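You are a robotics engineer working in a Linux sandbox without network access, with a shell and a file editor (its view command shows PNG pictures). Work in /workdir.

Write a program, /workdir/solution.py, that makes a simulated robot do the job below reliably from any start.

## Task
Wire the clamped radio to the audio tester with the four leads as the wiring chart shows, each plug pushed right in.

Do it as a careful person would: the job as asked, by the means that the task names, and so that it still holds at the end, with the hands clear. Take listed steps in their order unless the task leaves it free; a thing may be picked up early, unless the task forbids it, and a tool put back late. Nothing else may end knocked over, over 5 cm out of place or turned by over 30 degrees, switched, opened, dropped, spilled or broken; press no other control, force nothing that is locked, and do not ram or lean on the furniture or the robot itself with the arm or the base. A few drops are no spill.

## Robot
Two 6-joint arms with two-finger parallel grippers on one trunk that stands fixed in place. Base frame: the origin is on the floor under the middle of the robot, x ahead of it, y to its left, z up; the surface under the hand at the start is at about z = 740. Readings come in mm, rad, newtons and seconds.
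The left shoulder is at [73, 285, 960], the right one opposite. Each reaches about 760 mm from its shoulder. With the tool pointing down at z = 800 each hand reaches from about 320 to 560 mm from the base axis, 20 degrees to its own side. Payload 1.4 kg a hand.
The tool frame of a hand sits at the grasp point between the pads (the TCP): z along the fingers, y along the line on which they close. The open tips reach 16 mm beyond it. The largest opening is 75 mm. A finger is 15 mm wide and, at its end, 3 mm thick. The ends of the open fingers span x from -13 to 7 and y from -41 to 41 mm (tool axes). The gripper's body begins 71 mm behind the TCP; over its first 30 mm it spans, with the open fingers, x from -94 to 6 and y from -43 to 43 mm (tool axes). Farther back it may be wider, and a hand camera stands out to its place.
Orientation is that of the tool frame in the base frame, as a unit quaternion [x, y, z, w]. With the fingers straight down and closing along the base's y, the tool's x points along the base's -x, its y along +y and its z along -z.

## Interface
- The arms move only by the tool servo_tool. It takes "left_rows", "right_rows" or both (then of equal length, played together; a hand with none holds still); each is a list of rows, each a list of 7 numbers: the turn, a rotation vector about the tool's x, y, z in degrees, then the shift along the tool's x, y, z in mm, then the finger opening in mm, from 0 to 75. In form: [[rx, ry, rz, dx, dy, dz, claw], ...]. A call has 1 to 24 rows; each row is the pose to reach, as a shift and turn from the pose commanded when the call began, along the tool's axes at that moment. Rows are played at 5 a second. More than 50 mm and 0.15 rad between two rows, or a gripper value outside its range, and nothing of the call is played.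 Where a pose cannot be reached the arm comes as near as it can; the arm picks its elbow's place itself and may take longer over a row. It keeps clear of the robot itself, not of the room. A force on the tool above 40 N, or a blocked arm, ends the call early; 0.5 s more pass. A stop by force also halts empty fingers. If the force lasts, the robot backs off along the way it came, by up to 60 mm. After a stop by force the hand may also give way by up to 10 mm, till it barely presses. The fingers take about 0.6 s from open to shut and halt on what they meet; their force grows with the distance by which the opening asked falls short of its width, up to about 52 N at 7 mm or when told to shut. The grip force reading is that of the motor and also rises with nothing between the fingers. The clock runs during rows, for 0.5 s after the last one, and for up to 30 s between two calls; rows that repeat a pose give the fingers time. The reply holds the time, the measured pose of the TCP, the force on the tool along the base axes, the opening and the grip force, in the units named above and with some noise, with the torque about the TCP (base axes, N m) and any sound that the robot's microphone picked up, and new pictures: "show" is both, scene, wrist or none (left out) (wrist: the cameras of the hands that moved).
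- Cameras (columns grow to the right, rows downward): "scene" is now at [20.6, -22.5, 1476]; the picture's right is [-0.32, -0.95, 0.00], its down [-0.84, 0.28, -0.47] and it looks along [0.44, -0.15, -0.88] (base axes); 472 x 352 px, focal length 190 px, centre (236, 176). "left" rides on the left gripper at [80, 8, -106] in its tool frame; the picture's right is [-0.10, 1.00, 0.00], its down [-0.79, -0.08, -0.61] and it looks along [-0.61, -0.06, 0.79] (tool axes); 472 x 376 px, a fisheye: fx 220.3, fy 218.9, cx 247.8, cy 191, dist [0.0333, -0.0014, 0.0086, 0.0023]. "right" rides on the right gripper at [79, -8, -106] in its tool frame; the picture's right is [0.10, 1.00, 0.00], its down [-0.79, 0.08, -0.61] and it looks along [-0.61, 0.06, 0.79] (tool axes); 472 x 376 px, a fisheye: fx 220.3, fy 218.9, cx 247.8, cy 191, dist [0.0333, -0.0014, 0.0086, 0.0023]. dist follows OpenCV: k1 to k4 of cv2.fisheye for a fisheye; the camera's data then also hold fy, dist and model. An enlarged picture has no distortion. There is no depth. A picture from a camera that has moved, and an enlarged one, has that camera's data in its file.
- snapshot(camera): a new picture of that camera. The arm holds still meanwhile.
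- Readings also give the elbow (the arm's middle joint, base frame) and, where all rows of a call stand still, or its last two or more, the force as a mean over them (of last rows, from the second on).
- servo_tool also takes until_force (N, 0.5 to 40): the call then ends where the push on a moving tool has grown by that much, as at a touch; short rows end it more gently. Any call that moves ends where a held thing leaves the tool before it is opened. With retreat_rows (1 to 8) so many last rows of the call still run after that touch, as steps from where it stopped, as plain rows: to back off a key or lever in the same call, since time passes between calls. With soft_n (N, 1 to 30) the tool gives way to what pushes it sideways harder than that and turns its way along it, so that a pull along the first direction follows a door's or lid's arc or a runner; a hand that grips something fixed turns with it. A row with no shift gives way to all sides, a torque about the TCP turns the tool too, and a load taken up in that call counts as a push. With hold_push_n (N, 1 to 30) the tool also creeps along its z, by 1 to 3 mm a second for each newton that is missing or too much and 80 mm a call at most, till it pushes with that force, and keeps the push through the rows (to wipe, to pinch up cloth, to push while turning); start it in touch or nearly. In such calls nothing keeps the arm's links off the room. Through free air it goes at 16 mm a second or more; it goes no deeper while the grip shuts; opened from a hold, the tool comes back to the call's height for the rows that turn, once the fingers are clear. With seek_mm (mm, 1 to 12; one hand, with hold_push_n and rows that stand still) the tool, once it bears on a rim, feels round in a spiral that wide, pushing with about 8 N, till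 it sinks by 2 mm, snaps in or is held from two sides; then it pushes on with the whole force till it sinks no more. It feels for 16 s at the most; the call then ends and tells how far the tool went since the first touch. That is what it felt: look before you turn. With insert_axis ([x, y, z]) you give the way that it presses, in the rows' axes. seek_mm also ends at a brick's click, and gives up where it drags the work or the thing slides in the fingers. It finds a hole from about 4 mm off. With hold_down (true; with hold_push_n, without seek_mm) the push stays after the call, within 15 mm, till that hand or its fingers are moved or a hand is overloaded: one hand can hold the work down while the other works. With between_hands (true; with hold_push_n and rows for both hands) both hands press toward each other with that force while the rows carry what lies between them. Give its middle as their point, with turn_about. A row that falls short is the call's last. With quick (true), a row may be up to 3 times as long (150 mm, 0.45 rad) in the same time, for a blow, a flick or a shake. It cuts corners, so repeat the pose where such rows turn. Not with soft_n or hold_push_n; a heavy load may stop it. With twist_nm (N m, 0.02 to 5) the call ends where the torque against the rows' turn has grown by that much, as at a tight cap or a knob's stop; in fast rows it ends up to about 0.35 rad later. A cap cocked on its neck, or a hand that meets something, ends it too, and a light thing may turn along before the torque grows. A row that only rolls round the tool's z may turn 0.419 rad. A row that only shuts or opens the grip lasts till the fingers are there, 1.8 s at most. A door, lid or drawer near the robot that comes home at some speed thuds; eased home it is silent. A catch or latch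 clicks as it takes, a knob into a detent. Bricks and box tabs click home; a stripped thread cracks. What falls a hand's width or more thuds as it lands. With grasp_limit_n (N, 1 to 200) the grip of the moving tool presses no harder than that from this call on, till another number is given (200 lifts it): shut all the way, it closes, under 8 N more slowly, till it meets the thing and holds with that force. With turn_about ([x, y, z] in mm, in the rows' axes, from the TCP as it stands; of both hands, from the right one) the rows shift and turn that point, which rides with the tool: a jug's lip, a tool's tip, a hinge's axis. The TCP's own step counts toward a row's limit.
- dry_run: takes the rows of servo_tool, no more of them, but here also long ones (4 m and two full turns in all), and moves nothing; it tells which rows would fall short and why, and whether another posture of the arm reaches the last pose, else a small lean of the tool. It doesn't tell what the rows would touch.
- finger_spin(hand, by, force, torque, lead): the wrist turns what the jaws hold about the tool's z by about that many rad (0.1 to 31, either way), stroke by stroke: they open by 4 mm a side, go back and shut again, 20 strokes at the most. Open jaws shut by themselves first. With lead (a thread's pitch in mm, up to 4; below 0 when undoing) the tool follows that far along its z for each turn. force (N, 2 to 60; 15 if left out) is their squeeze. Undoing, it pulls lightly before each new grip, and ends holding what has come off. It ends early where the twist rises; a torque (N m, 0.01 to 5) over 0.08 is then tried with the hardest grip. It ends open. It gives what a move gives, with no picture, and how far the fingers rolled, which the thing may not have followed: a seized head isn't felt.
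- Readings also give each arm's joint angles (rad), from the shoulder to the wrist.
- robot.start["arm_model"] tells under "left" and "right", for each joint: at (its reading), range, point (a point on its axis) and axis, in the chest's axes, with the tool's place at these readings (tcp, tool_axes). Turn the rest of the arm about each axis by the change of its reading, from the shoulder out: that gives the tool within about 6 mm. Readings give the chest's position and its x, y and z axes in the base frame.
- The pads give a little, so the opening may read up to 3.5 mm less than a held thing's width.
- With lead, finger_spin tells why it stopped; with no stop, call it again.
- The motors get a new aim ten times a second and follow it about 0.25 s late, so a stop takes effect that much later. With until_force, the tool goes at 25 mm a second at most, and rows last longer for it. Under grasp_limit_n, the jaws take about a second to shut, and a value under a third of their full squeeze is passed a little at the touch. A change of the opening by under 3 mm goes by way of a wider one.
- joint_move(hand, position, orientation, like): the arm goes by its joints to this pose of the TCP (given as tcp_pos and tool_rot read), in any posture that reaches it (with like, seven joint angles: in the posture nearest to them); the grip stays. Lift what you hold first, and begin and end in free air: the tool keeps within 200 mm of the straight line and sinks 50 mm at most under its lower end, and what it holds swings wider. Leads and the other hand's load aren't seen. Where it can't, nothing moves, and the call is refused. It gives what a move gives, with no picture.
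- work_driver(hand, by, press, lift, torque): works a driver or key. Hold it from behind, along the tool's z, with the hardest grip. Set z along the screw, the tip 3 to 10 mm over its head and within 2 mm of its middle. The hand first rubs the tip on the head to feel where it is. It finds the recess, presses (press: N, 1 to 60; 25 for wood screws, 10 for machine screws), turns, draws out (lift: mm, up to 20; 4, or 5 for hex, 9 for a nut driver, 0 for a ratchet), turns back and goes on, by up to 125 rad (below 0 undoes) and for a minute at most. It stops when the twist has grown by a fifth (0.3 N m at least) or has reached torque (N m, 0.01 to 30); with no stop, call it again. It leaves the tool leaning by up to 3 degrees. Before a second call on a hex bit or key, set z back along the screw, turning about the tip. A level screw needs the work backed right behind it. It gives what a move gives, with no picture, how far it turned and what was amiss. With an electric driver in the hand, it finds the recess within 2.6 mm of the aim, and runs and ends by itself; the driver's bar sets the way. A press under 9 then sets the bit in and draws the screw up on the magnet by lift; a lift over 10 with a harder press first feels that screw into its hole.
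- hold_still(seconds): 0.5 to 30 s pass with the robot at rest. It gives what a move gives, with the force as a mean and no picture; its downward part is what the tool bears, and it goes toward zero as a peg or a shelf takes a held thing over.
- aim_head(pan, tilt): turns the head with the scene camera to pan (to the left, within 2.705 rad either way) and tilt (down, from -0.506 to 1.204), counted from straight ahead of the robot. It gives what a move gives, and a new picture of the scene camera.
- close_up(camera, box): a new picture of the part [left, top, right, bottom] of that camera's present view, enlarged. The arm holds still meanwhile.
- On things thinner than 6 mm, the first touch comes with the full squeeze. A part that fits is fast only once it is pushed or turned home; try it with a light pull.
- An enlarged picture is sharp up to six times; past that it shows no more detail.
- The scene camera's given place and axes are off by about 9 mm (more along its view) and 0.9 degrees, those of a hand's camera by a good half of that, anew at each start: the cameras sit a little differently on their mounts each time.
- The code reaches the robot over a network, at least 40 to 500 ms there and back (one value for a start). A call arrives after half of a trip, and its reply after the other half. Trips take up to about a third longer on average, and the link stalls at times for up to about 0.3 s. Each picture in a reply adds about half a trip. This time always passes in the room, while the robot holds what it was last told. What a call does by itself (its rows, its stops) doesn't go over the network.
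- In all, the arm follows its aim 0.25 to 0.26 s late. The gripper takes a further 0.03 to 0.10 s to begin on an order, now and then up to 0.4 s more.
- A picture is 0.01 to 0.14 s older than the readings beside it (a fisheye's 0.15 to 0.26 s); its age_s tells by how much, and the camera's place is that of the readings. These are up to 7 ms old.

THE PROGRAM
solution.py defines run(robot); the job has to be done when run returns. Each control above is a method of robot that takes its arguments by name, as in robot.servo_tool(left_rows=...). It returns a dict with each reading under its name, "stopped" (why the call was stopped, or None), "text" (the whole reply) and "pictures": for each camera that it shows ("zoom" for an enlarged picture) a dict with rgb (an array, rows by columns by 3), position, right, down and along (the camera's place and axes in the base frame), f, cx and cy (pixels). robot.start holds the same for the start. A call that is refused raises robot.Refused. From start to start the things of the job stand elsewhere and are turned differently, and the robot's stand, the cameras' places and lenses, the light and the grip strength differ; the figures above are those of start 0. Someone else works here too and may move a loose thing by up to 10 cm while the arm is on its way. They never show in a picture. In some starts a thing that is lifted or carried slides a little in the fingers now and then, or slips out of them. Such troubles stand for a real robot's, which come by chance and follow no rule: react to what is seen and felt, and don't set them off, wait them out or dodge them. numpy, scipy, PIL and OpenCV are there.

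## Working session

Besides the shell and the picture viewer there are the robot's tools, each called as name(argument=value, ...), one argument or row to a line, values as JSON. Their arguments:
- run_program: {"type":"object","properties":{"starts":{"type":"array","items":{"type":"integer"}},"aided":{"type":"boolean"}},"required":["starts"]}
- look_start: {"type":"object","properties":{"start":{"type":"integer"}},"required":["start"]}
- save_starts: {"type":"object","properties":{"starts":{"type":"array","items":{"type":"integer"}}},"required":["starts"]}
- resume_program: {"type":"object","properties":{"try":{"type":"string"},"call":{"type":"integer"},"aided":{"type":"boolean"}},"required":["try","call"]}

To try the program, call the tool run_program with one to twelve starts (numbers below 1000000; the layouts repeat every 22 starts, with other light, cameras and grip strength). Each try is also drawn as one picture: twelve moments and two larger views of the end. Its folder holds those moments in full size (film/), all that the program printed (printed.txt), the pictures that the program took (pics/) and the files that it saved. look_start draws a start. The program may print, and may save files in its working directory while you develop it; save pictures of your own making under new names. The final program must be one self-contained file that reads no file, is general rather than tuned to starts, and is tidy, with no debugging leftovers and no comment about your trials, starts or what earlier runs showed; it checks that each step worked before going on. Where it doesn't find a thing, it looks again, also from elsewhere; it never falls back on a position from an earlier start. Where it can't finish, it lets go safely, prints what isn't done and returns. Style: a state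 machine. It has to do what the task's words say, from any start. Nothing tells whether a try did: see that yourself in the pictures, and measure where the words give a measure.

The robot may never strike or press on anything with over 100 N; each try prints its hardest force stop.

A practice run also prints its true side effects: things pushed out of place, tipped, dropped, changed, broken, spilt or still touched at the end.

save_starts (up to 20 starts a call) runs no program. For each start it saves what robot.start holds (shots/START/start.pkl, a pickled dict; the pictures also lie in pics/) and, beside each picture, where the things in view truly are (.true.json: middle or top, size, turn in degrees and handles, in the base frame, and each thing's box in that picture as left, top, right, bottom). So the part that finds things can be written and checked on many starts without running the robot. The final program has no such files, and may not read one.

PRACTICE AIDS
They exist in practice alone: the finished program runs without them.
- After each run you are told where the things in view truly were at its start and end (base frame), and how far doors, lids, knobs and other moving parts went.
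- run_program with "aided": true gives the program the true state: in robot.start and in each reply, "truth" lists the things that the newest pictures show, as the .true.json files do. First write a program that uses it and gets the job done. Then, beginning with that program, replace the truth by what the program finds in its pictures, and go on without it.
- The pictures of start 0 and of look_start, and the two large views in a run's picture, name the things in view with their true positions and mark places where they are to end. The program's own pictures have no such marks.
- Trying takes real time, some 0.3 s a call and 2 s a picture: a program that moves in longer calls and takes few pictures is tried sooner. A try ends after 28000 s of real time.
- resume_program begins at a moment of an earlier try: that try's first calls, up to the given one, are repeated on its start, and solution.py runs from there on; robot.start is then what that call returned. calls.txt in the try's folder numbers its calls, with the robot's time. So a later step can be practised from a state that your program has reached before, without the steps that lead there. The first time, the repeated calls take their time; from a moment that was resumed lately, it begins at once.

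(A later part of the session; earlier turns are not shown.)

run_program(
  starts=[12],
  aided=true,
)

```text
start 12: the program ran to its end; ended at 1 s after 5 calls; force stops 0; side effects: none; picture: runs/004_start12/film.png
truly, at the start (base frame, mm): black lead middle [402.0, 15.0, 742.0]; black plug middle [546.0, 121.0, 747.0], turned -63.0 degrees; black plug middle [572.0, 67.0, 747.0], turned -63.0 degrees; red lead middle [369.0, -277.0, 743.0]; red plug middle [308.0, -30.0, 747.0], turned 14.0 degrees; red plug middle [430.0, -524.0, 747.0], turned -166.0 degrees; yellow lead middle [483.0, -291.0, 744.0]; yellow plug middle [472.0, -75.0, 747.0], turned 1.0 degrees; yellow plug middle [482.0, -507.0, 747.0], turned 180.0 degrees; white lead middle [475.0, -372.0, 743.0]; white plug middle [434.0, -205.0, 747.0], turned 13.0 degrees; white plug middle [518.0, -538.0, 747.0], turned -163.0 degrees; top tool cabinet drawer middle [607.0, 600.0, 872.0], slid to 0.0 (shut 0.0, open 375.0); second tool cabinet drawer middle [607.0, 600.0, 779.0], slid to 0.0 (shut 0.0, open 375.0)
truly, at the end (base frame, mm): black lead middle [402.0, 15.0, 742.0]; black plug middle [546.0, 121.0, 747.0], turned -63.0 degrees; black plug middle [572.0, 67.0, 747.0], turned -63.0 degrees; red lead middle [369.0, -277.0, 743.0]; red plug middle [308.0, -30.0, 747.0], turned 14.0 degrees; red plug middle [430.0, -524.0, 747.0], turned -166.0 degrees; yellow lead middle [483.0, -291.0, 744.0]; yellow plug middle [472.0, -75.0, 747.0], turned 1.0 degrees; yellow plug middle [482.0, -507.0, 747.0], turned 180.0 degrees; white lead middle [475.0, -372.0, 743.0]; white plug middle [434.0, -205.0, 747.0], turned 13.0 degrees; white plug middle [518.0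, -538.0, 747.0], turned -163.0 degrees; top tool cabinet drawer middle [607.0, 600.0, 872.0], slid to 0.0 (shut 0.0, open 375.0); second tool cabinet drawer middle [607.0, 600.0, 779.0], slid to 0.0 (shut 0.0, open 375.0)
truly, parts that move: top tool cabinet drawer slides from 0 (shut) to 375 (open) mm: 0 at the start, 0 to 0 on the way, 0 at the end; second tool cabinet drawer slides from 0 (shut) to 375 (open) mm: 0 at the start, 0 to 0 on the way, 0 at the end
top_z': 748.0}, {'name': 'red plug', 'centre': [308.0, -30.0, 747.0], 'size': [15.0, 15.0, 50.0], 'yaw': 14.0, 'tilt': 90, 'foot_top_z': [740.0, 755.0]}, {'name': 'red plug', 'centre': [430.0, -524.0, 747.0], 'size': [15.0, 15.0, 50.0], 'yaw': -166.0, 'tilt': 90, 'foot_top_z': [740.0, 755.0]}, {'name': 'yellow lead', 'centre': [483.0, -291.0, 744.0], 'corners': [[472.0, -100.0, 747.0], [472.0, -100.0, 747.0], [482.0, -482.0, 747.0], [482.0, -482.0, 747.0]], 'top_z': 748.0}, {'name': 'yellow plug', 'centre': [472.0, -75.0, 747.0], 'size': [15.0, 15.0, 54.0], 'yaw': 1.0, 'tilt': 90, 'foot_top_z': [740.0, 755.0]}, {'name': 'yellow plug', 'centre': [482.0, -507.0, 747.0], 'size': [15.0, 15.0, 54.0], 'yaw': 180.0, 'tilt': 90, 'foot_top_z': [740.0, 755.0]}, {'name': 'white lead', 'centre': [475.0, -372.0, 743.0], 'corners': [[439.0, -230.0, 747.0], [439.0, -230.0, 747.0], [510.0, -514.0, 748.0], [510.0, -514.0, 748.0]], 'top_z': 748.0}, {'name': 'white plug', 'centre': [434.0, -205.0, 747.0], 'size': [15.0, 15.0, 54.0], 'yaw': 13.0, 'tilt': 90, 'foot_top_z': [740.0, 755.0]}, {'name': 'white plug', 'centre': [518.0, -538.0, 747.0], 'size': [15.0, 15.0, 54.0], 'yaw': -163.0, 'tilt': 90, 'foot_top_z': [740.0, 755.0]}, {'name': 'top tool cabinet drawer', 'centre': [607.0, 600.0, 872.0], 'handles': [[444.0, 600.0, 912.0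]], 'moves': 'slides', 'axis': [-1.0, 0.0, 0.0], 'now': 0.0, 'shut_open': [0.0, 375.0]}, {'name': 'second tool cabinet drawer', 'centre': [607.0, 600.0, 779.0], 'handles': [[444.0, 600.0, 819.0]], 'moves': 'slides', 'axis': [-1.0, 0.0, 0.0], 'now': 0.0, 'shut_open': [0.0, 375.0]}]
2.61 times; it has an f, cx and cy of its own
{'position': array([  19. ,  -24.9, 1475.3]), 'right': array([-0.3577, -0.9338,  0.    ]), 'down': array([-0.8288,  0.3175, -0.4608]), 'along': array([ 0.4303, -0.1648, -0.8875]), 'f': 614.9, 'cx': 225.6, 'cy': 224.2, 'age_s': 0.09} (352, 472, 3)
{'position': array([  19. ,  -24.9, 1475.3]), 'right': array([-0.3577, -0.9338,  0.    ]), 'down': array([-0.8288,  0.3175, -0.4608]), 'along': array([ 0.4303, -0.1648, -0.8875]), 'f': 1383.5, 'cx': 271.2, 'cy': 269.9, 'age_s': 0.097} (352, 472, 3)
{'position': array([  95. , -539.2, 1090. ]), 'right': array([-0.0928,  0.9956, -0.011 ]), 'down': array([0.7909, 0.0804, 0.6066]), 'along': array([ 0.6049,  0.0476, -0.7948]), 'f': 306.7, 'cx': 230.7, 'cy': 317.7, 'age_s': 0.203} (472, 472, 3)
dict_keys(['stopped', 'text', '1.39 times; it has an f, cx and cy of its own', 'truth', 'pictures'])
```

```bash
cd /workdir; ls -R runs/004_start12; cat runs/004_start12/calls.txt; python3 -c "
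import cv2,glob,numpy as np
fs=sorted(glob.glob('runs/004_start12/pics/*zoom*.png'))
ims=[cv2.resize(cv2.imread(f),None,fx=2,fy=2,interpolation=cv2.INTER_CUBIC) for f in fs[:4]]
cv2.imwrite('tmp/a.png',np.vstack([np.hstack(ims[:2]),np.hstack(ims[2:])]))
"; grep -l 'wiring chart' shots/*/pics/*.true.json | head -3
```

```text
runs/004_start12:
calls.txt
film
film.png
pics
printed.txt
solution.py

runs/004_start12/film:
00_0s.png
01_0s.png
02_0s.png
03_0s.png
04_0s.png
05_0s.png
06_1s.png
07_1s.png
08_1s.png
09_1s.png
10_1s.png
11_1s.png

runs/004_start12/pics:
000_left.json
000_left.png
000_right.json
000_right.png
000_scene.json
000_scene.png
001_zoom.json
001_zoom.png
002_zoom.json
002_zoom.png
003_zoom.json
003_zoom.png
004_zoom.json
004_zoom.png
005_zoom.json
005_zoom.png
1 0.1 s close_up
2 0.2 s close_up
3 0.3 s close_up
4 0.5 s close_up
5 0.6 s close_up
shots/14/pics/000_left.true.json
shots/14/pics/000_right.true.json
shots/14/pics/000_scene.true.json
```

View /workdir/tmp/a.png

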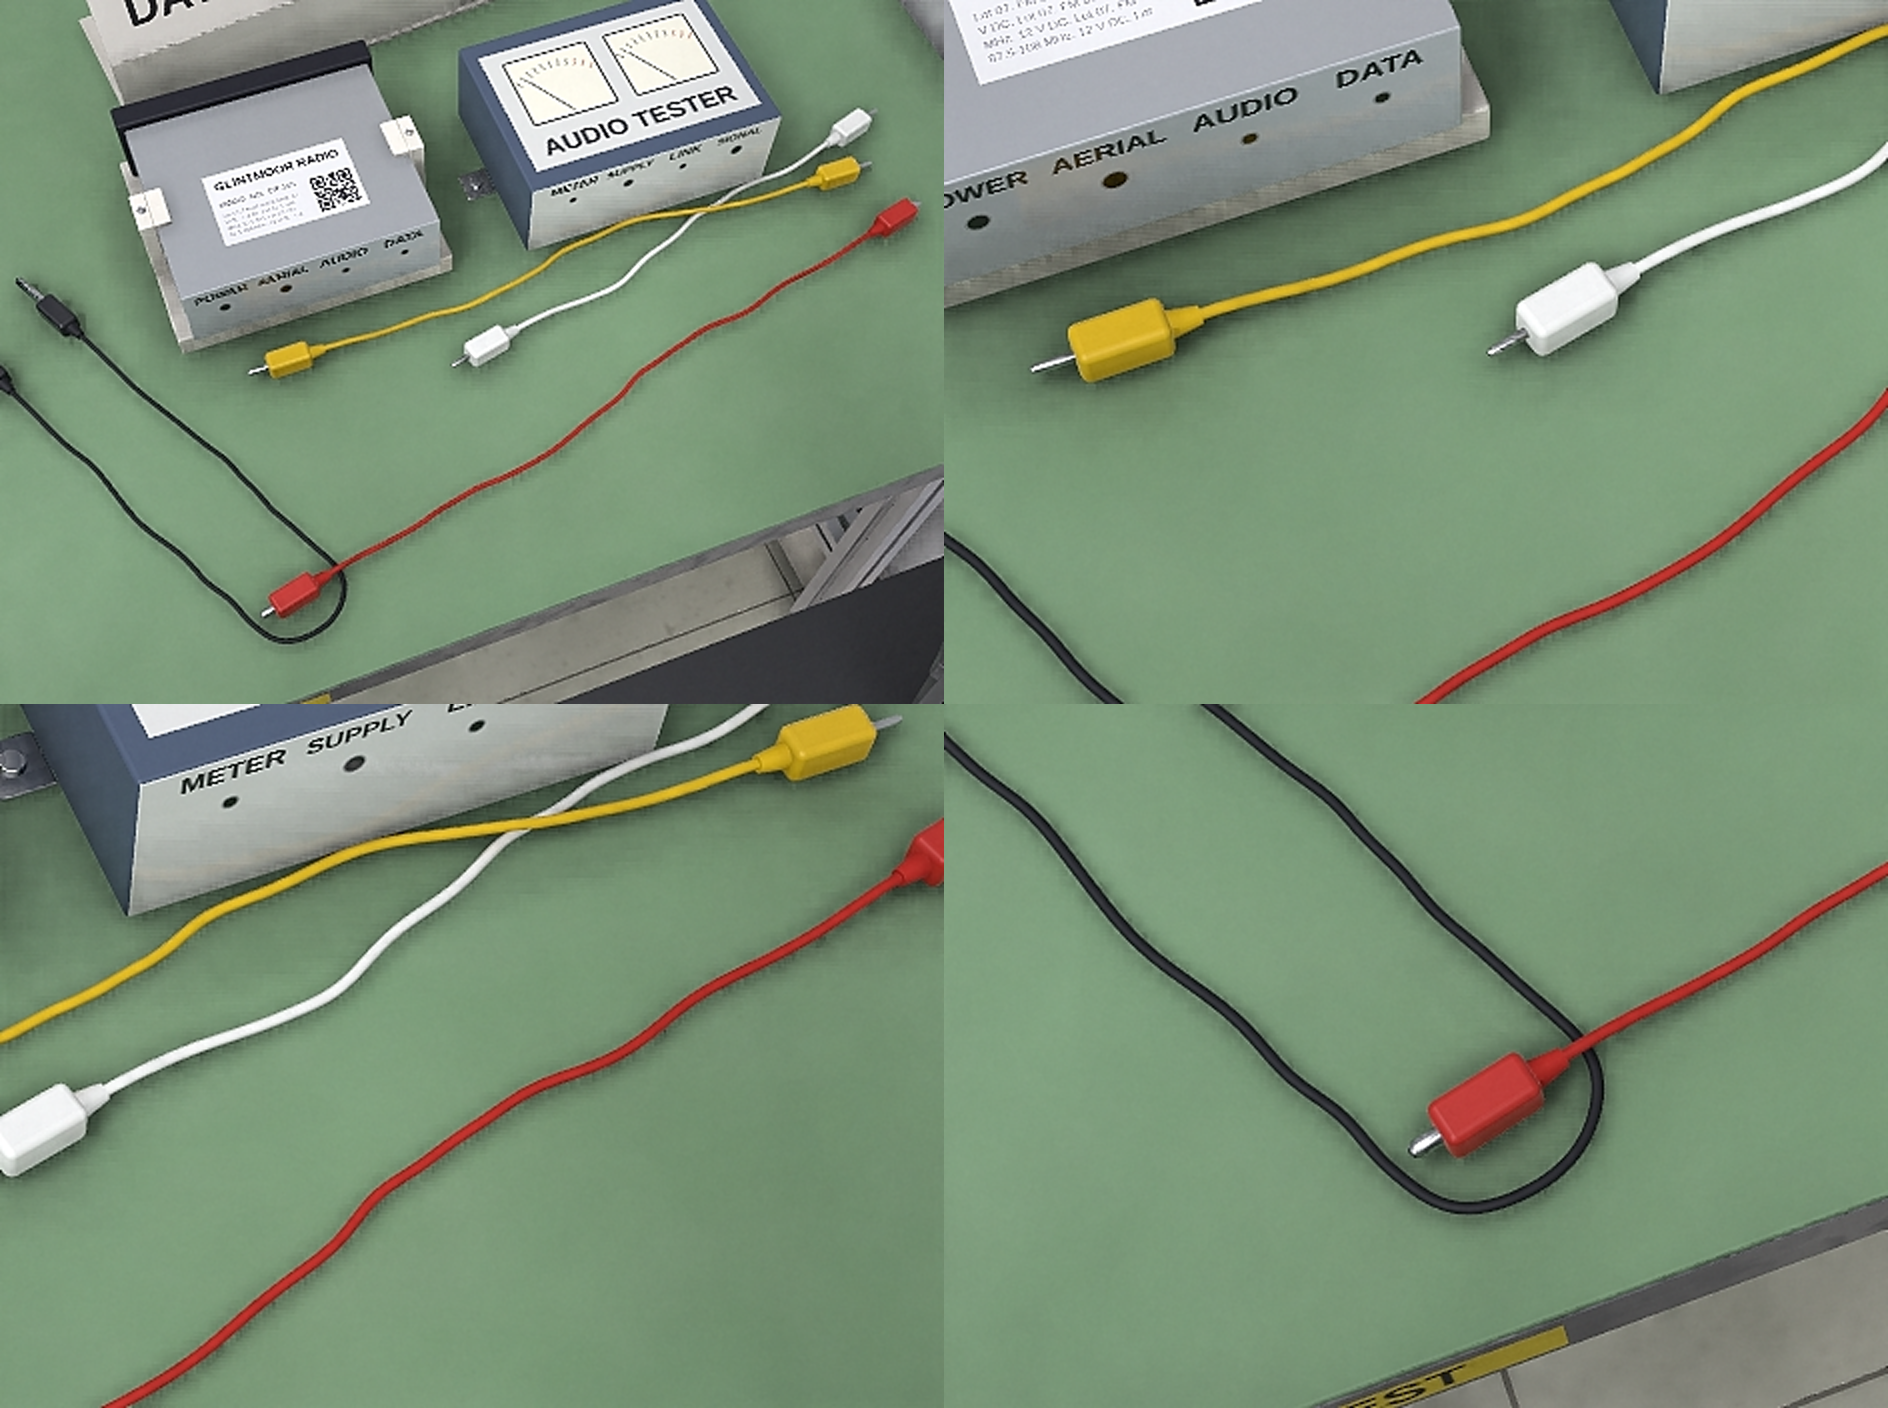

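```bash
cd /workdir; cat > solution.py <<'EOF'
import numpy as np, cv2, pickle, os, time
from scipy.spatial.transform import Rotation as Rot
def run(robot):
    print(os.getcwd(), os.listdir('.'), dir(robot))
    for pan,tilt in [(0,0.6),(1.2,0.7),(-1.2,0.7),(2.6,0.8),(-2.6,0.8)]:
        r=robot.aim_head(pan=pan,tilt=tilt)
    print(r['text'])
    r=robot.servo_tool(right_rows=[[0,0,0,0,0,0,75]]*2)
    print(r['text'])
    r=robot.servo_tool(right_rows=[[0,0,0,0,0,20*k,75] for k in range(1,4)])
    print(r['text'])
    r=robot.dry_run(right_rows=[[0,0,0,-500,0,0,75]])
    print(r)
    pickle.dump(1,open('x.pkl','wb'))
EOF
```

```text
(no output)
```

run_program(
  starts=[20],
  aided=true,
)

```text
start 20: the program ran to its end; ended at 18 s after 8 calls; force stops 0; side effects: none; picture: runs/005_start20/film.png
truly, at the start (base frame, mm): black lead middle [366.0, 297.0, 741.0]; black plug middle [535.0, 240.0, 747.0], turned -118.0 degrees; black plug middle [506.0, 187.0, 747.0], turned -118.0 degrees; red lead middle [422.0, -190.0, 744.0]; red plug middle [470.0, 56.0, 747.0], turned -5.0 degrees; red plug middle [381.0, -439.0, 747.0], turned 169.0 degrees; yellow lead middle [400.0, -134.0, 743.0]; yellow plug middle [380.0, 82.0, 747.0], turned 5.0 degrees; yellow plug middle [419.0, -350.0, 748.0], turned -175.0 degrees; white lead middle [438.0, -74.0, 743.0]; white plug middle [431.0, 95.0, 747.0], turned -5.0 degrees; white plug middle [449.0, -244.0, 747.0], turned 176.0 degrees
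truly, at the end (base frame, mm): black lead middle [366.0, 297.0, 741.0]; black plug middle [535.0, 240.0, 747.0], turned -118.0 degrees; black plug middle [506.0, 187.0, 747.0], turned -118.0 degrees; red lead middle [422.0, -190.0, 744.0]; red plug middle [470.0, 56.0, 747.0], turned -5.0 degrees; red plug middle [381.0, -439.0, 747.0], turned 169.0 degrees; yellow lead middle [400.0, -134.0, 743.0]; yellow plug middle [380.0, 82.0, 747.0], turned 5.0 degrees; yellow plug middle [419.0, -350.0, 748.0], turned -175.0 degrees; white lead middle [438.0, -74.0, 743.0]; white plug middle [431.0, 95.0, 747.0], turned -5.0 degrees; white plug middle [449.0, -244.0, 747.0], turned 176.0 degrees
 0.0, 1.791, 1.126, 1.562, 0.494]
right_elbow: [126.0, -264.2, 1217.9]
right joints allow a turn about the tool's z of: [1.571, -2.618]
chest position: [-0.1, 0.3, 959.9]
chest axes: [[1.0, 0.0, 0.0], [0.0, 1.0, 0.0], [0.0, 0.0, 1.0]]
head pan, tilt: [-2.599, 0.798]
{'stopped': None, 'text': 'right hand would fall short: row 1 (row 1: joint 4 at its end (1 is at the shoulder); short by 326.0 mm and 0.0 rad; no clear posture reaches the last pose from here)', 'right hand would fall short': 'row 1 (row 1: joint 4 at its end (1 is at the shoulder); short by 326.0 mm and 0.0 rad; no clear posture reaches the last pose from here)', 'truth': [{'name': 'black lead', 'centre': [366.0, 297.0, 741.0], 'corners': [[271.0, 374.0, 730.0], [248.0, 332.0, 741.0], [477.0, 203.0, 747.0], [505.0, 255.0, 748.0]], 'top_z': 748.0}, {'name': 'black plug', 'centre': [535.0, 240.0, 747.0], 'size': [15.0, 15.0, 70.0], 'yaw': -118.0, 'tilt': 90, 'foot_top_z': [740.0, 755.0]}, {'name': 'black plug', 'centre': [506.0, 187.0, 747.0], 'size': [15.0, 15.0, 70.0], 'yaw': -118.0, 'tilt': 90, 'foot_top_z': [740.0, 755.0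]}, {'name': 'red lead', 'centre': [422.0, -190.0, 744.0], 'corners': [[468.0, 34.0, 748.0], [386.0, -417.0, 747.0], [386.0, -417.0, 747.0], [468.0, 34.0, 748.0]], 'top_z': 748.0}, {'name': 'red plug', 'centre': [470.0, 56.0, 747.0], 'size': [15.0, 15.0, 50.0], 'yaw': -5.0, 'tilt': 90, 'foot_top_z': [740.0, 755.0]}, {'name': 'red plug', 'centre': [381.0, -439.0, 747.0], 'size': [15.0, 15.0, 50.0], 'yaw': 169.0, 'tilt': 90, 'foot_top_z': [740.0, 755.0]}, {'name': 'yellow lead', 'centre': [400.0, -134.0, 743.0], 'corners': [[382.0, 57.0, 747.0], [382.0, 57.0, 747.0], [416.0, -325.0, 748.0], [416.0, -325.0, 748.0]], 'top_z': 748.0}, {'name': 'yellow plug', 'centre': [380.0, 82.0, 747.0], 'size': [15.0, 15.0, 54.0], 'yaw': 5.0, 'tilt': 90, 'foot_top_z': [740.0, 755.0]}, {'name': 'yellow plug', 'centre': [419.0, -350.0, 748.0], 'size': [15.0, 15.0, 54.0], 'yaw': -175.0, 'tilt': 89, 'foot_top_z': [740.0, 756.0]}, {'name': 'white lead', 'centre': [438.0, -74.0, 743.0], 'corners': [[429.0, 70.0, 747.0], [429.0, 70.0, 747.0], [451.0, -219.0, 747.0], [451.0, -219.0, 747.0]], 'top_z': 748.0}, {'name': 'white plug', 'centre': [431.0, 95.0, 747.0], 'size': [15.0, 15.0, 54.0], 'yaw': -5.0, 'tilt': 90, 'foot_top_z': [740.0, 755.0]}, {'name': 'white plug', 'centre': [449.0, -244.0, 747.0], 'size': [15.0, 15.0, 54.0], 'yaw': 176.0, 'tilt': 90, 'foot_top_z': [740.0, 755.0]}], 'pictures': {}}
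```

```bash
cd /workdir; cat runs/005_start20/printed.txt | cut -c1-300; cat runs/005_start20/calls.txt; ls runs/005_start20; python3 -c "
import cv2,glob,numpy as np
fs=sorted(glob.glob('runs/005_start20/pics/*scene*.png'))
ims=[cv2.resize(cv2.imread(f),None,fx=1.3,fy=1.3,interpolation=cv2.INTER_CUBIC) for f in fs[:6]]
cv2.imwrite('tmp/a.png',np.vstack([np.hstack(ims[:3]),np.hstack(ims[3:])]))
"
```

```text
/workdir/runs/005_start20 ['.link', 'solution.py', 'printed.txt', 'pics'] ['Refused', '__class__', '__delattr__', '__dict__', '__dir__', '__doc__', '__eq__', '__firstlineno__', '__format__', '__ge__', '__getattr__', '__getattribute__', '__getstate__', '__gt__', '__hash__', '__init__', '__init_subcla
t: 15.0
left_tcp_pos: [279.8, 438.5, 981.8]
left_tool_rot: [-0.003, 1.0, 0.007, 0.0]
left_force: [0.3, 0.5, 0.1]
left_wrist_torque: [-0.02, 0.0, -0.01]
left_finger_gap: 75.1
left_grasp_force: 0.1
left_joint angles: [-0.478, 0.093, 0.0, 1.723, 1.321, 1.583, -0.473]
left_elbow: [99.3, 319.9, 1223.0]
right_tcp_pos: [299.5, -144.9, 984.4]
right_tool_rot: [-0.003, 1.0, 0.004, 0.001]
right_force: [0.3, 0.4, 0.3]
right_wrist_torque: [0.02, 0.0, 0.01]
right_finger_gap: 75.1
right_grasp_force: 0.2
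right_joint angles: [0.497, 0.19, 0.0, 1.599, 1.347, 1.562, 0.492]
right_elbow: [121.0, -267.0, 1219.0]
chest position: [-0.1, 0.3, 959.9]
chest axes: [[1.0, 0.0, 0.0], [0.0, 1.0, 0.0], [0.0, 0.0, 1.0]]
head pan, tilt: [-2.599, 0.798]
t: 16.2
left_tcp_pos: [279.8, 438.5, 981.8]
left_tool_rot: [-0.003, 1.0, 0.007, 0.0]
left_force: [-0.3, 0.0, -0.6]
left_mean force: [-0.06, 0.11, -0.06]
left_wrist_torque: [-0.07, -0.02, 0.01]
left_finger_gap: 75.1
left_grasp_force: 0.1
left_joint angles: [-0.478, 0.093, 0.0, 1.723, 1.321, 1.583, -0.473]
left_elbow: [99.3, 319.9, 1223.0]
right_tcp_pos: [299.5, -144.9, 984.4]
right_tool_rot: [-0.003, 1.0, 0.004, 0.001]
right_force: [-0.2, -0.2, -0.6]
right_mean force: [-0.01, 0.05, 0.06]
right_wrist_torque: [0.02, 0.0, -0.01]
right_finger_gap: 75.1
right_grasp_force: 0.1
right_joint angles: [0.497, 0.19, 0.0, 1.599, 1.347, 1.562, 0.492]
right_elbow: [121.0, -267.0, 1219.0]
right joints allow a turn about the tool's z of: [1.571, -2.618]
chest position: [-0.1, 0.3, 959.9]
chest axes: [[1.0, 0.0, 0.0], [0.0, 1.0, 0.0], [0.0, 0.0, 1.0]]
head pan, tilt: [-2.599, 0.798]
t: 17.5
left_tcp_pos: [279.8, 438.5, 981.8]
left_tool_rot: [-0.003, 1.0, 0.007, 0.0]
left_force: [0.3, 0.3, 0.2]
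left_wrist_torque: [-0.01, 0.0, 0.01]
left_finger_gap: 75.1
left_grasp_force: 0.0
left_joint angles: [-0.478, 0.093, 0.0, 1.723, 1.321, 1.583, -0.473]
left_elbow: [99.3, 319.9, 1223.0]
right_tcp_pos: [301.5, -142.4, 930.1]
right_tool_rot: [-0.003, 1.0, 0.007, 0.005]
right_force: [0.9, -0.1, 2.0]
right_wrist_torque: [-0.03, 0.01, 0.02]
right_finger_gap: 75.1
right_grasp_force: 0.0
right_joint angles: [0.501, 0.209, 0.0, 1.791, 1.126, 1.562, 0.494]
right_elbow: [126.0, -264.2, 1217.9]
right joints allow a turn about the tool's z of: [1.571, -2.618]
chest position: [-0.1, 0.3, 959.9]
chest axes: [[1.0, 0.0, 0.0], [0.0, 1.0, 0.0], [0.0, 0.0, 1.0]]
head pan, tilt: [-2.599, 0.798]
{'stopped': None, 'text': 'right hand would fall short: row 1 (row 1: joint 4 at its end (1 is at the shoulder); short by 326.0 mm and 0.0 rad; no clear posture reaches the last pose from here)', 'right hand would fall short': 'row 1 (row 1: joint 4 at its end (1 is at the shoulder); short by 326.0 
1 1.4 s aim_head
2 3.5 s aim_head
3 6.4 s aim_head
4 10.2 s aim_head
5 15.0 s aim_head
6 16.2 s servo_tool
7 17.5 s servo_tool
8 17.6 s dry_run
calls.txt
film
film.png
pics
printed.txt
solution.py
x.pkl
```

View /workdir/tmp/a.png

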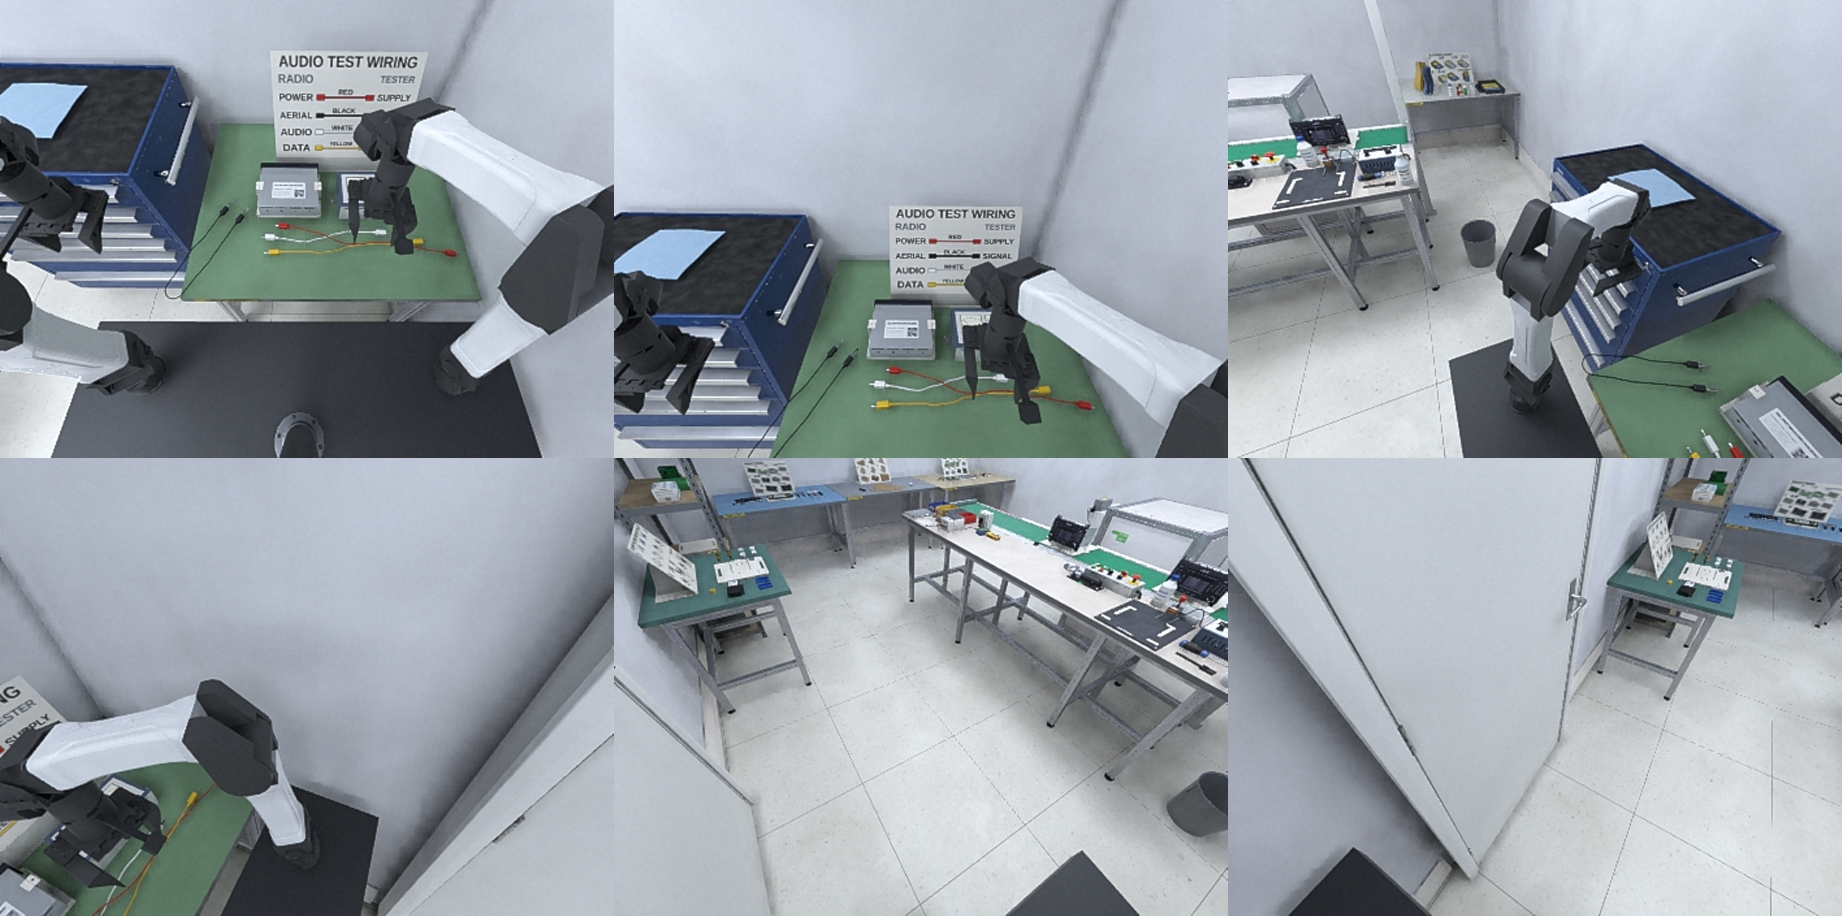

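View /workdir/runs/005_start20/film.png

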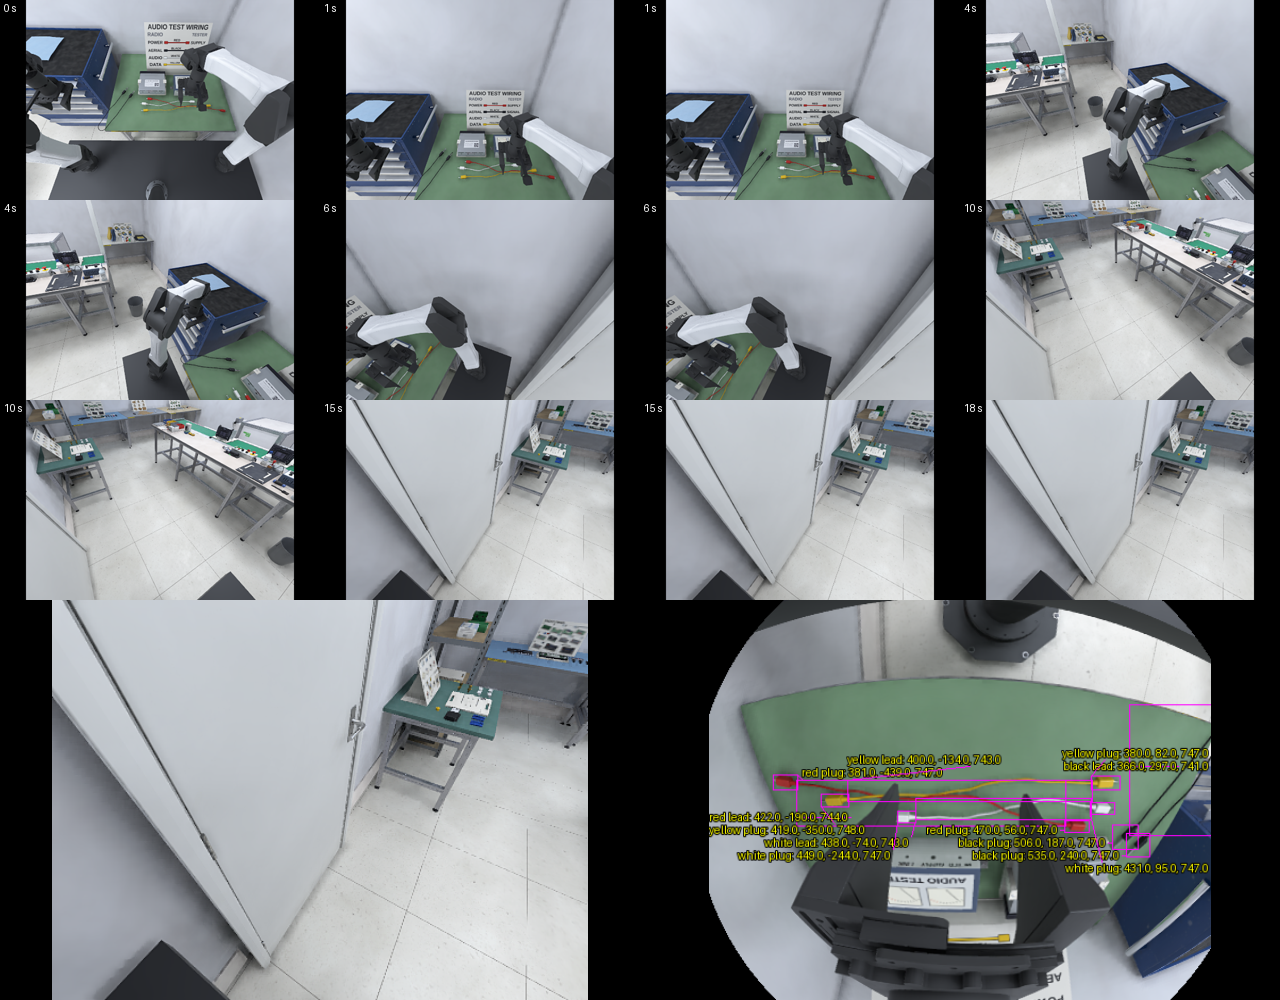

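```bash
cd /workdir; mkdir -p dev; cat > dev/top.py <<'EOF'
import pickle,cv2,numpy as np
def proj(p,P):
    d=P-p['position']
    z=d@p['along']
    return np.stack([p['cx']+p['f']*(d@p['right'])/z,p['cy']+p['f']*(d@p['down'])/z],-1)
ims=[]
for s in range(22):
    d=pickle.load(open(f'shots/{s}/start.pkl','rb'))
    p=d['pictures']['scene']
    xs=np.arange(900,0,-3.);ys=np.arange(500,-800,-3.)
    X,Y=np.meshgrid(xs,ys,indexing='ij')
    uv=proj(p,np.stack([X,Y,X*0+740],-1)).astype(np.float32)
    im=cv2.remap(p['rgb'][:,:,::-1].copy(),uv[...,0],uv[...,1],cv2.INTER_CUBIC)
    for x in range(0,900,100): cv2.line(im,(0,int((900-x)/3)),(8,int((900-x)/3)),(0,255,255))
    for y in range(-800,500,100): cv2.line(im,(int((500-y)/3),0),(int((500-y)/3),8 if y else 20),(0,255,255))
    for y in (300,-300): 
        cv2.circle(im,(int((500-y)/3),int(840/3)),4,(0,255,255)); cv2.circle(im,(int((500-y)/3),int(840/3)),int(490/3),(0,255,255))
    cv2.putText(im,str(s),(15,35),0,0.8,(0,255,255),2)
    ims.append(im)
ims+= [ims[0]*0]*2
for k in range(2):
    cv2.imwrite(f'tmp/top{k}.png',np.vstack([np.hstack(ims[k*12+4*r:k*12+4*r+4]) for r in range(3)]))
EOF
python3 dev/top.py
```

```text
(no output)
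```

View /workdir/tmp/top0.png

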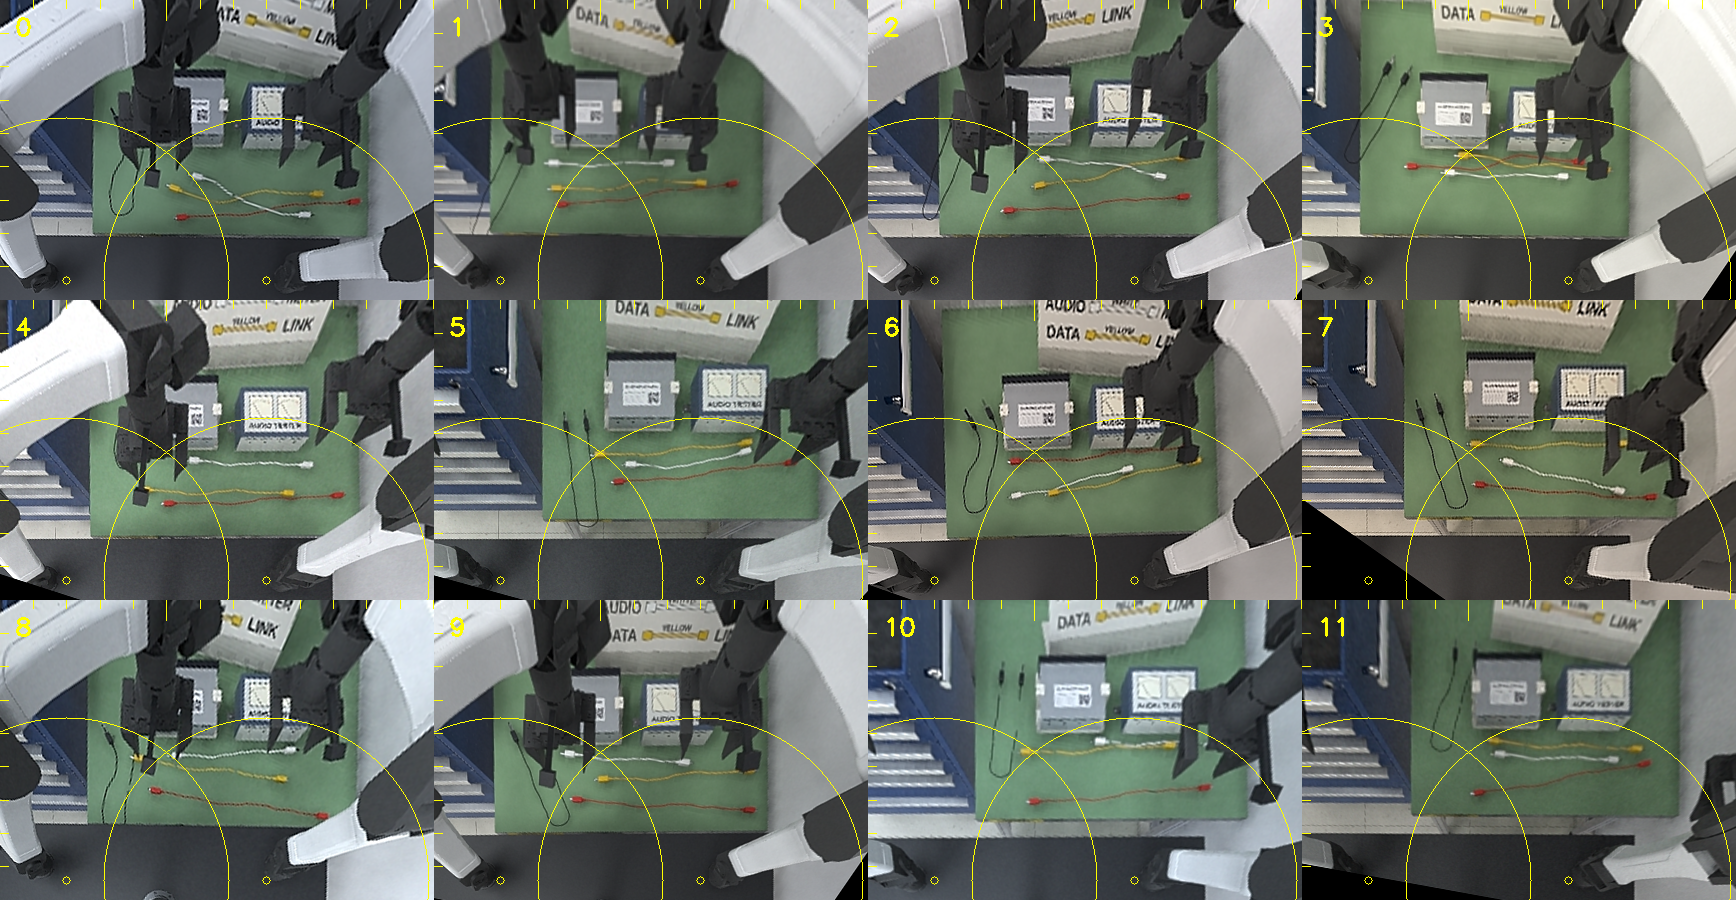

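View /workdir/tmp/top1.png

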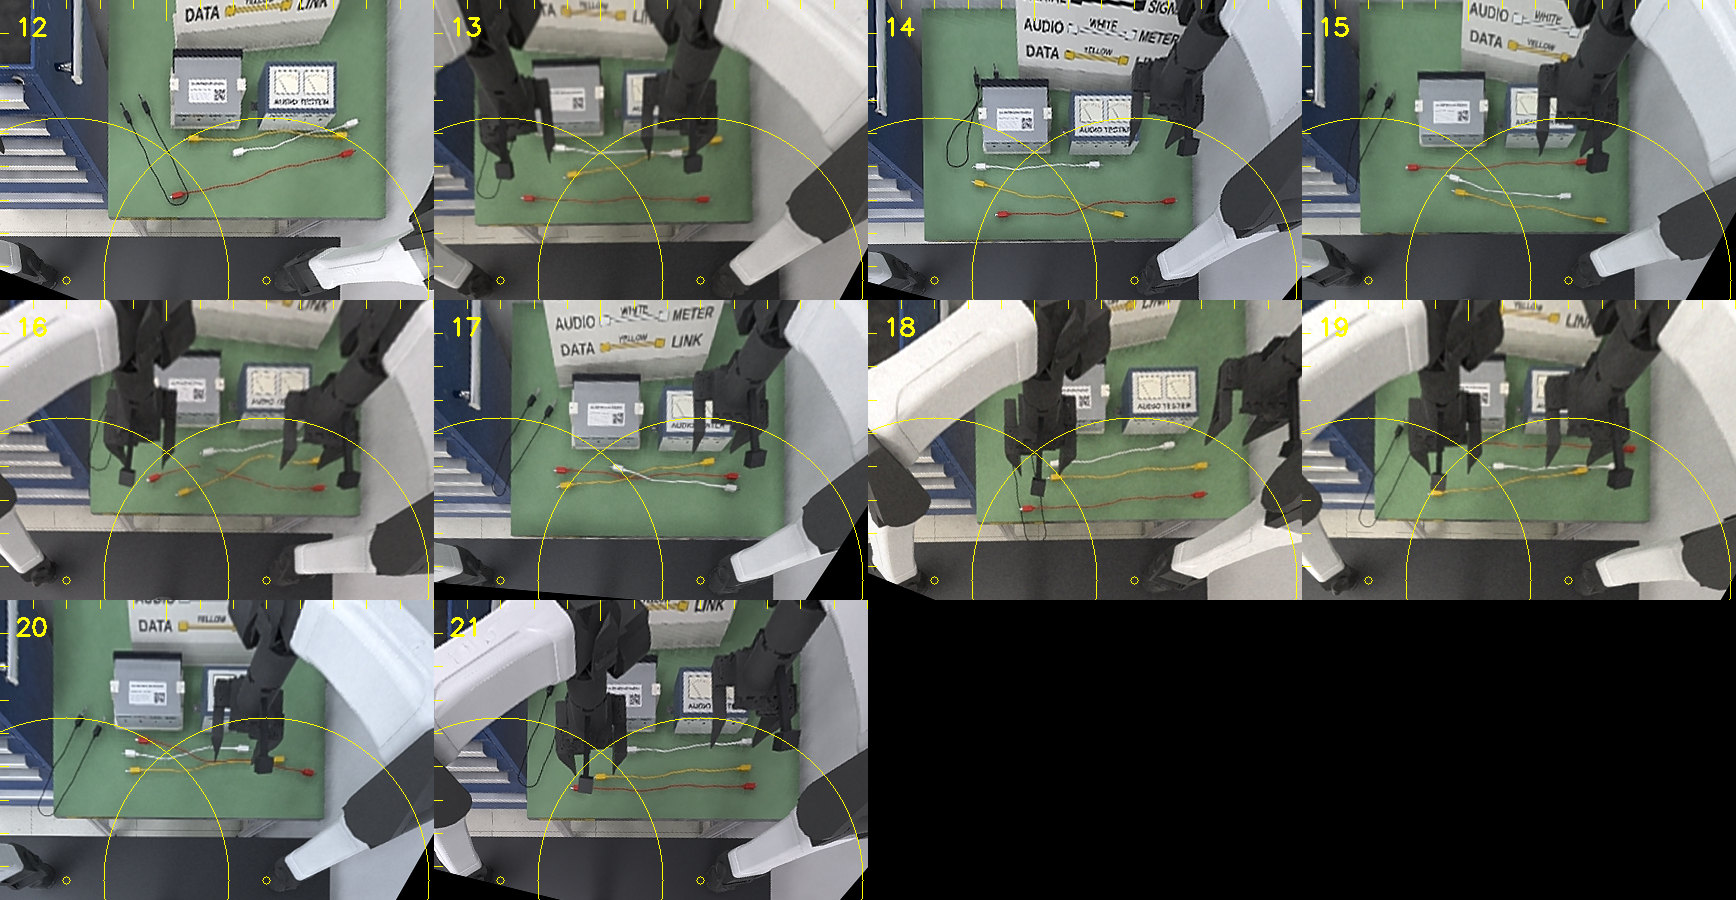

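```bash
cd /workdir; cat > dev/base.py <<'EOF'
import numpy as np, cv2, pickle, os, time
from scipy.spatial.transform import Rotation as Rot
np.set_printoptions(precision=3, suppress=True, linewidth=200)
def unit(v):
    v=np.asarray(v,float); return v/np.linalg.norm(v)
def rotv(v): return Rot.from_rotvec(v).as_matrix()
def logr(R): return Rot.from_matrix(R).as_rotvec()
def frame(R,p):
    T=np.eye(4); T[:3,:3]=R; T[:3,3]=p; return T
def tool_rot(yaw,lean=0.,roll=0.):
    """pin along yaw, fingers leaning toward the pin by lean, rolled about the pin"""
    D=np.diag([-1.,1.,-1.])
    return rotv([0,0,yaw])@rotv([roll,0,0])@rotv([0,-lean,0])@D
class Kin:
    def __init__(s,start,side):
        m=start['arm_model'][side]; k=[0,1,3,4,5,6]
        s.at=np.array(m['at'])[k]; s.range=np.array(m['range'])[k]
        o=np.array(start['chest position'])
        s.pt=np.array(m['point'])[k]+o; s.ax=np.array([unit(a) for a in np.array(m['axis'])[k]])
        U,_,V=np.linalg.svd(np.array(m['tool_axes']).T)
        s.M=frame(U@V,np.array(m['tcp'])+o)
    def fk(s,q,jac=False):
        Rs=Rot.from_rotvec(s.ax*(np.asarray(q)-s.at)[:,None]).as_matrix()
        R=np.eye(3); t=np.zeros(3); P=[];A=[]
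        for i in range(6):
            P.append(R@s.pt[i]+t); A.append(R@s.ax[i])
            t=t+R@(s.pt[i]-Rs[i]@s.pt[i]); R=R@Rs[i]
        T=frame(R,t)@s.M
        if not jac: return T
        P=np.array(P);A=np.array(A)
        return T,np.vstack([np.cross(A,T[:3,3]-P).T,A.T]),P
    def ik(s,T,q0=None):
        q=np.array(s.at if q0 is None else q0,float)
        W=np.array([1,1,1,200,200,200.])
        for it in range(60):
            F,J,_=s.fk(q,True)
            e=np.r_[T[:3,3]-F[:3,3],logr(T[:3,:3]@F[:3,:3].T)]*W
            if np.linalg.norm(e)<0.01: break
            J=J*W[:,None]
            d=np.linalg.solve(J.T@J+np.eye(6)*4,J.T@e)
            d*=min(1,0.4/np.abs(d).max())
            q=np.clip(q+d,s.range[:,0],s.range[:,1])
        return q,np.linalg.norm(e)
def meas(r,side): return frame(Rot.from_quat(r[side+'_tool_rot']).as_matrix(),r[side+'_tcp_pos'])
def joints(r,side): return np.array(r[side+'_joint angles'])[[0,1,3,4,5,6]]
def row(C,T,g):
    D=np.linalg.inv(C)@T
    return [float(x) for x in np.r_[np.degrees(logr(D[:3,:3])),D[:3,3],g]]
def line(A,B,mm=40,rad=0.12):
    w=logr(B[:3,:3]@A[:3,:3].T); d=B[:3,3]-A[:3,3]
    n=int(max(1,np.ceil(np.linalg.norm(d)/mm),np.ceil(np.linalg.norm(w)/rad)))
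    return [frame(rotv(w*k/n)@A[:3,:3],A[:3,3]+d*k/n) for k in range(1,n+1)]
def proj(p,P):
    d=np.asarray(P,float)-p['position']
    x,y,z=d@p['right'],d@p['down'],d@p['along']
    if p.get('model')=='fisheye':
        r=np.hypot(x,y)+1e-12; th=np.arctan2(r,z); k=p['dist']; t2=th*th
        s=th*(1+t2*(k[0]+t2*(k[1]+t2*(k[2]+t2*k[3]))))/r
    else: s=1/z
    return np.stack([p['cx']+p['f']*x*s,p['cy']+p.get('fy',p['f'])*y*s],-1)
EOF
cat > solution.py <<'EOF'
import sys; sys.path.insert(0,'/workdir/dev')
from base import *
def run(robot):
    S=robot.start; side='right'; K=Kin(S,side); log=[]
    print('fk chk',K.fk(joints(S,side))-meas(S,side))
    T0=frame(tool_rot(0,0.3),[380,-250,880])
    r=robot.joint_move(hand=side,position=list(T0[:3,3]),orientation=list(Rot.from_matrix(T0[:3,:3]).as_quat()))
    print(r['text'])
    C=T0.copy()
    def rep(tag,r):
        M=meas(r,side); qc,_=K.ik(C); qm,_=K.ik(M)
        print(f'{tag:10s}', 't',r['t'],'dp',(M-C)[:3,3].round(1),'dq',((qm-qc)*1000).round(1),'rd',((joints(r,side)-qm)*1000).round(0),'F',r[side+'_force'],r[side+'_wrist_torque'],r['stopped'])
        log.append((tag,C.copy(),{k:v for k,v in r.items() if k!='pictures'}))
    rep('jm',r)
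    r=robot.hold_still(seconds=2); rep('hold',r)
    def go(T,tag,**kw):
        nonlocal C
        r=robot.servo_tool(right_rows=[row(C,X,30) for X in line(C,T)],**kw); C=T.copy(); rep(tag,r)
    q0,_=K.ik(C)
    for amp in (0.06,-0.06,0.06,0.05,0.04,0.03,0.02,0.01,0,-0.01,-0.02,-0.03,-0.02,-0.01,0,0.01,0.012,0.014,0.016,0.018,0.02):
        go(K.fk(q0+amp*np.array([1,1,1,-1,1,1])),f'a{amp}')
    r=robot.hold_still(seconds=2); rep('hold',r)
    for p in ([450,-250,880],[500,-250,880],[450,-250,880],[450,-150,880],[450,-250,880],[450,-250,830],[450,-250,880],[330,-250,880]):
        go(frame(tool_rot(0,0.3),p),str(p))
    r=robot.hold_still(seconds=2); rep('hold',r)
    pickle.dump(log,open('log.pkl','wb'))
EOF
```

```text
(no output)
```

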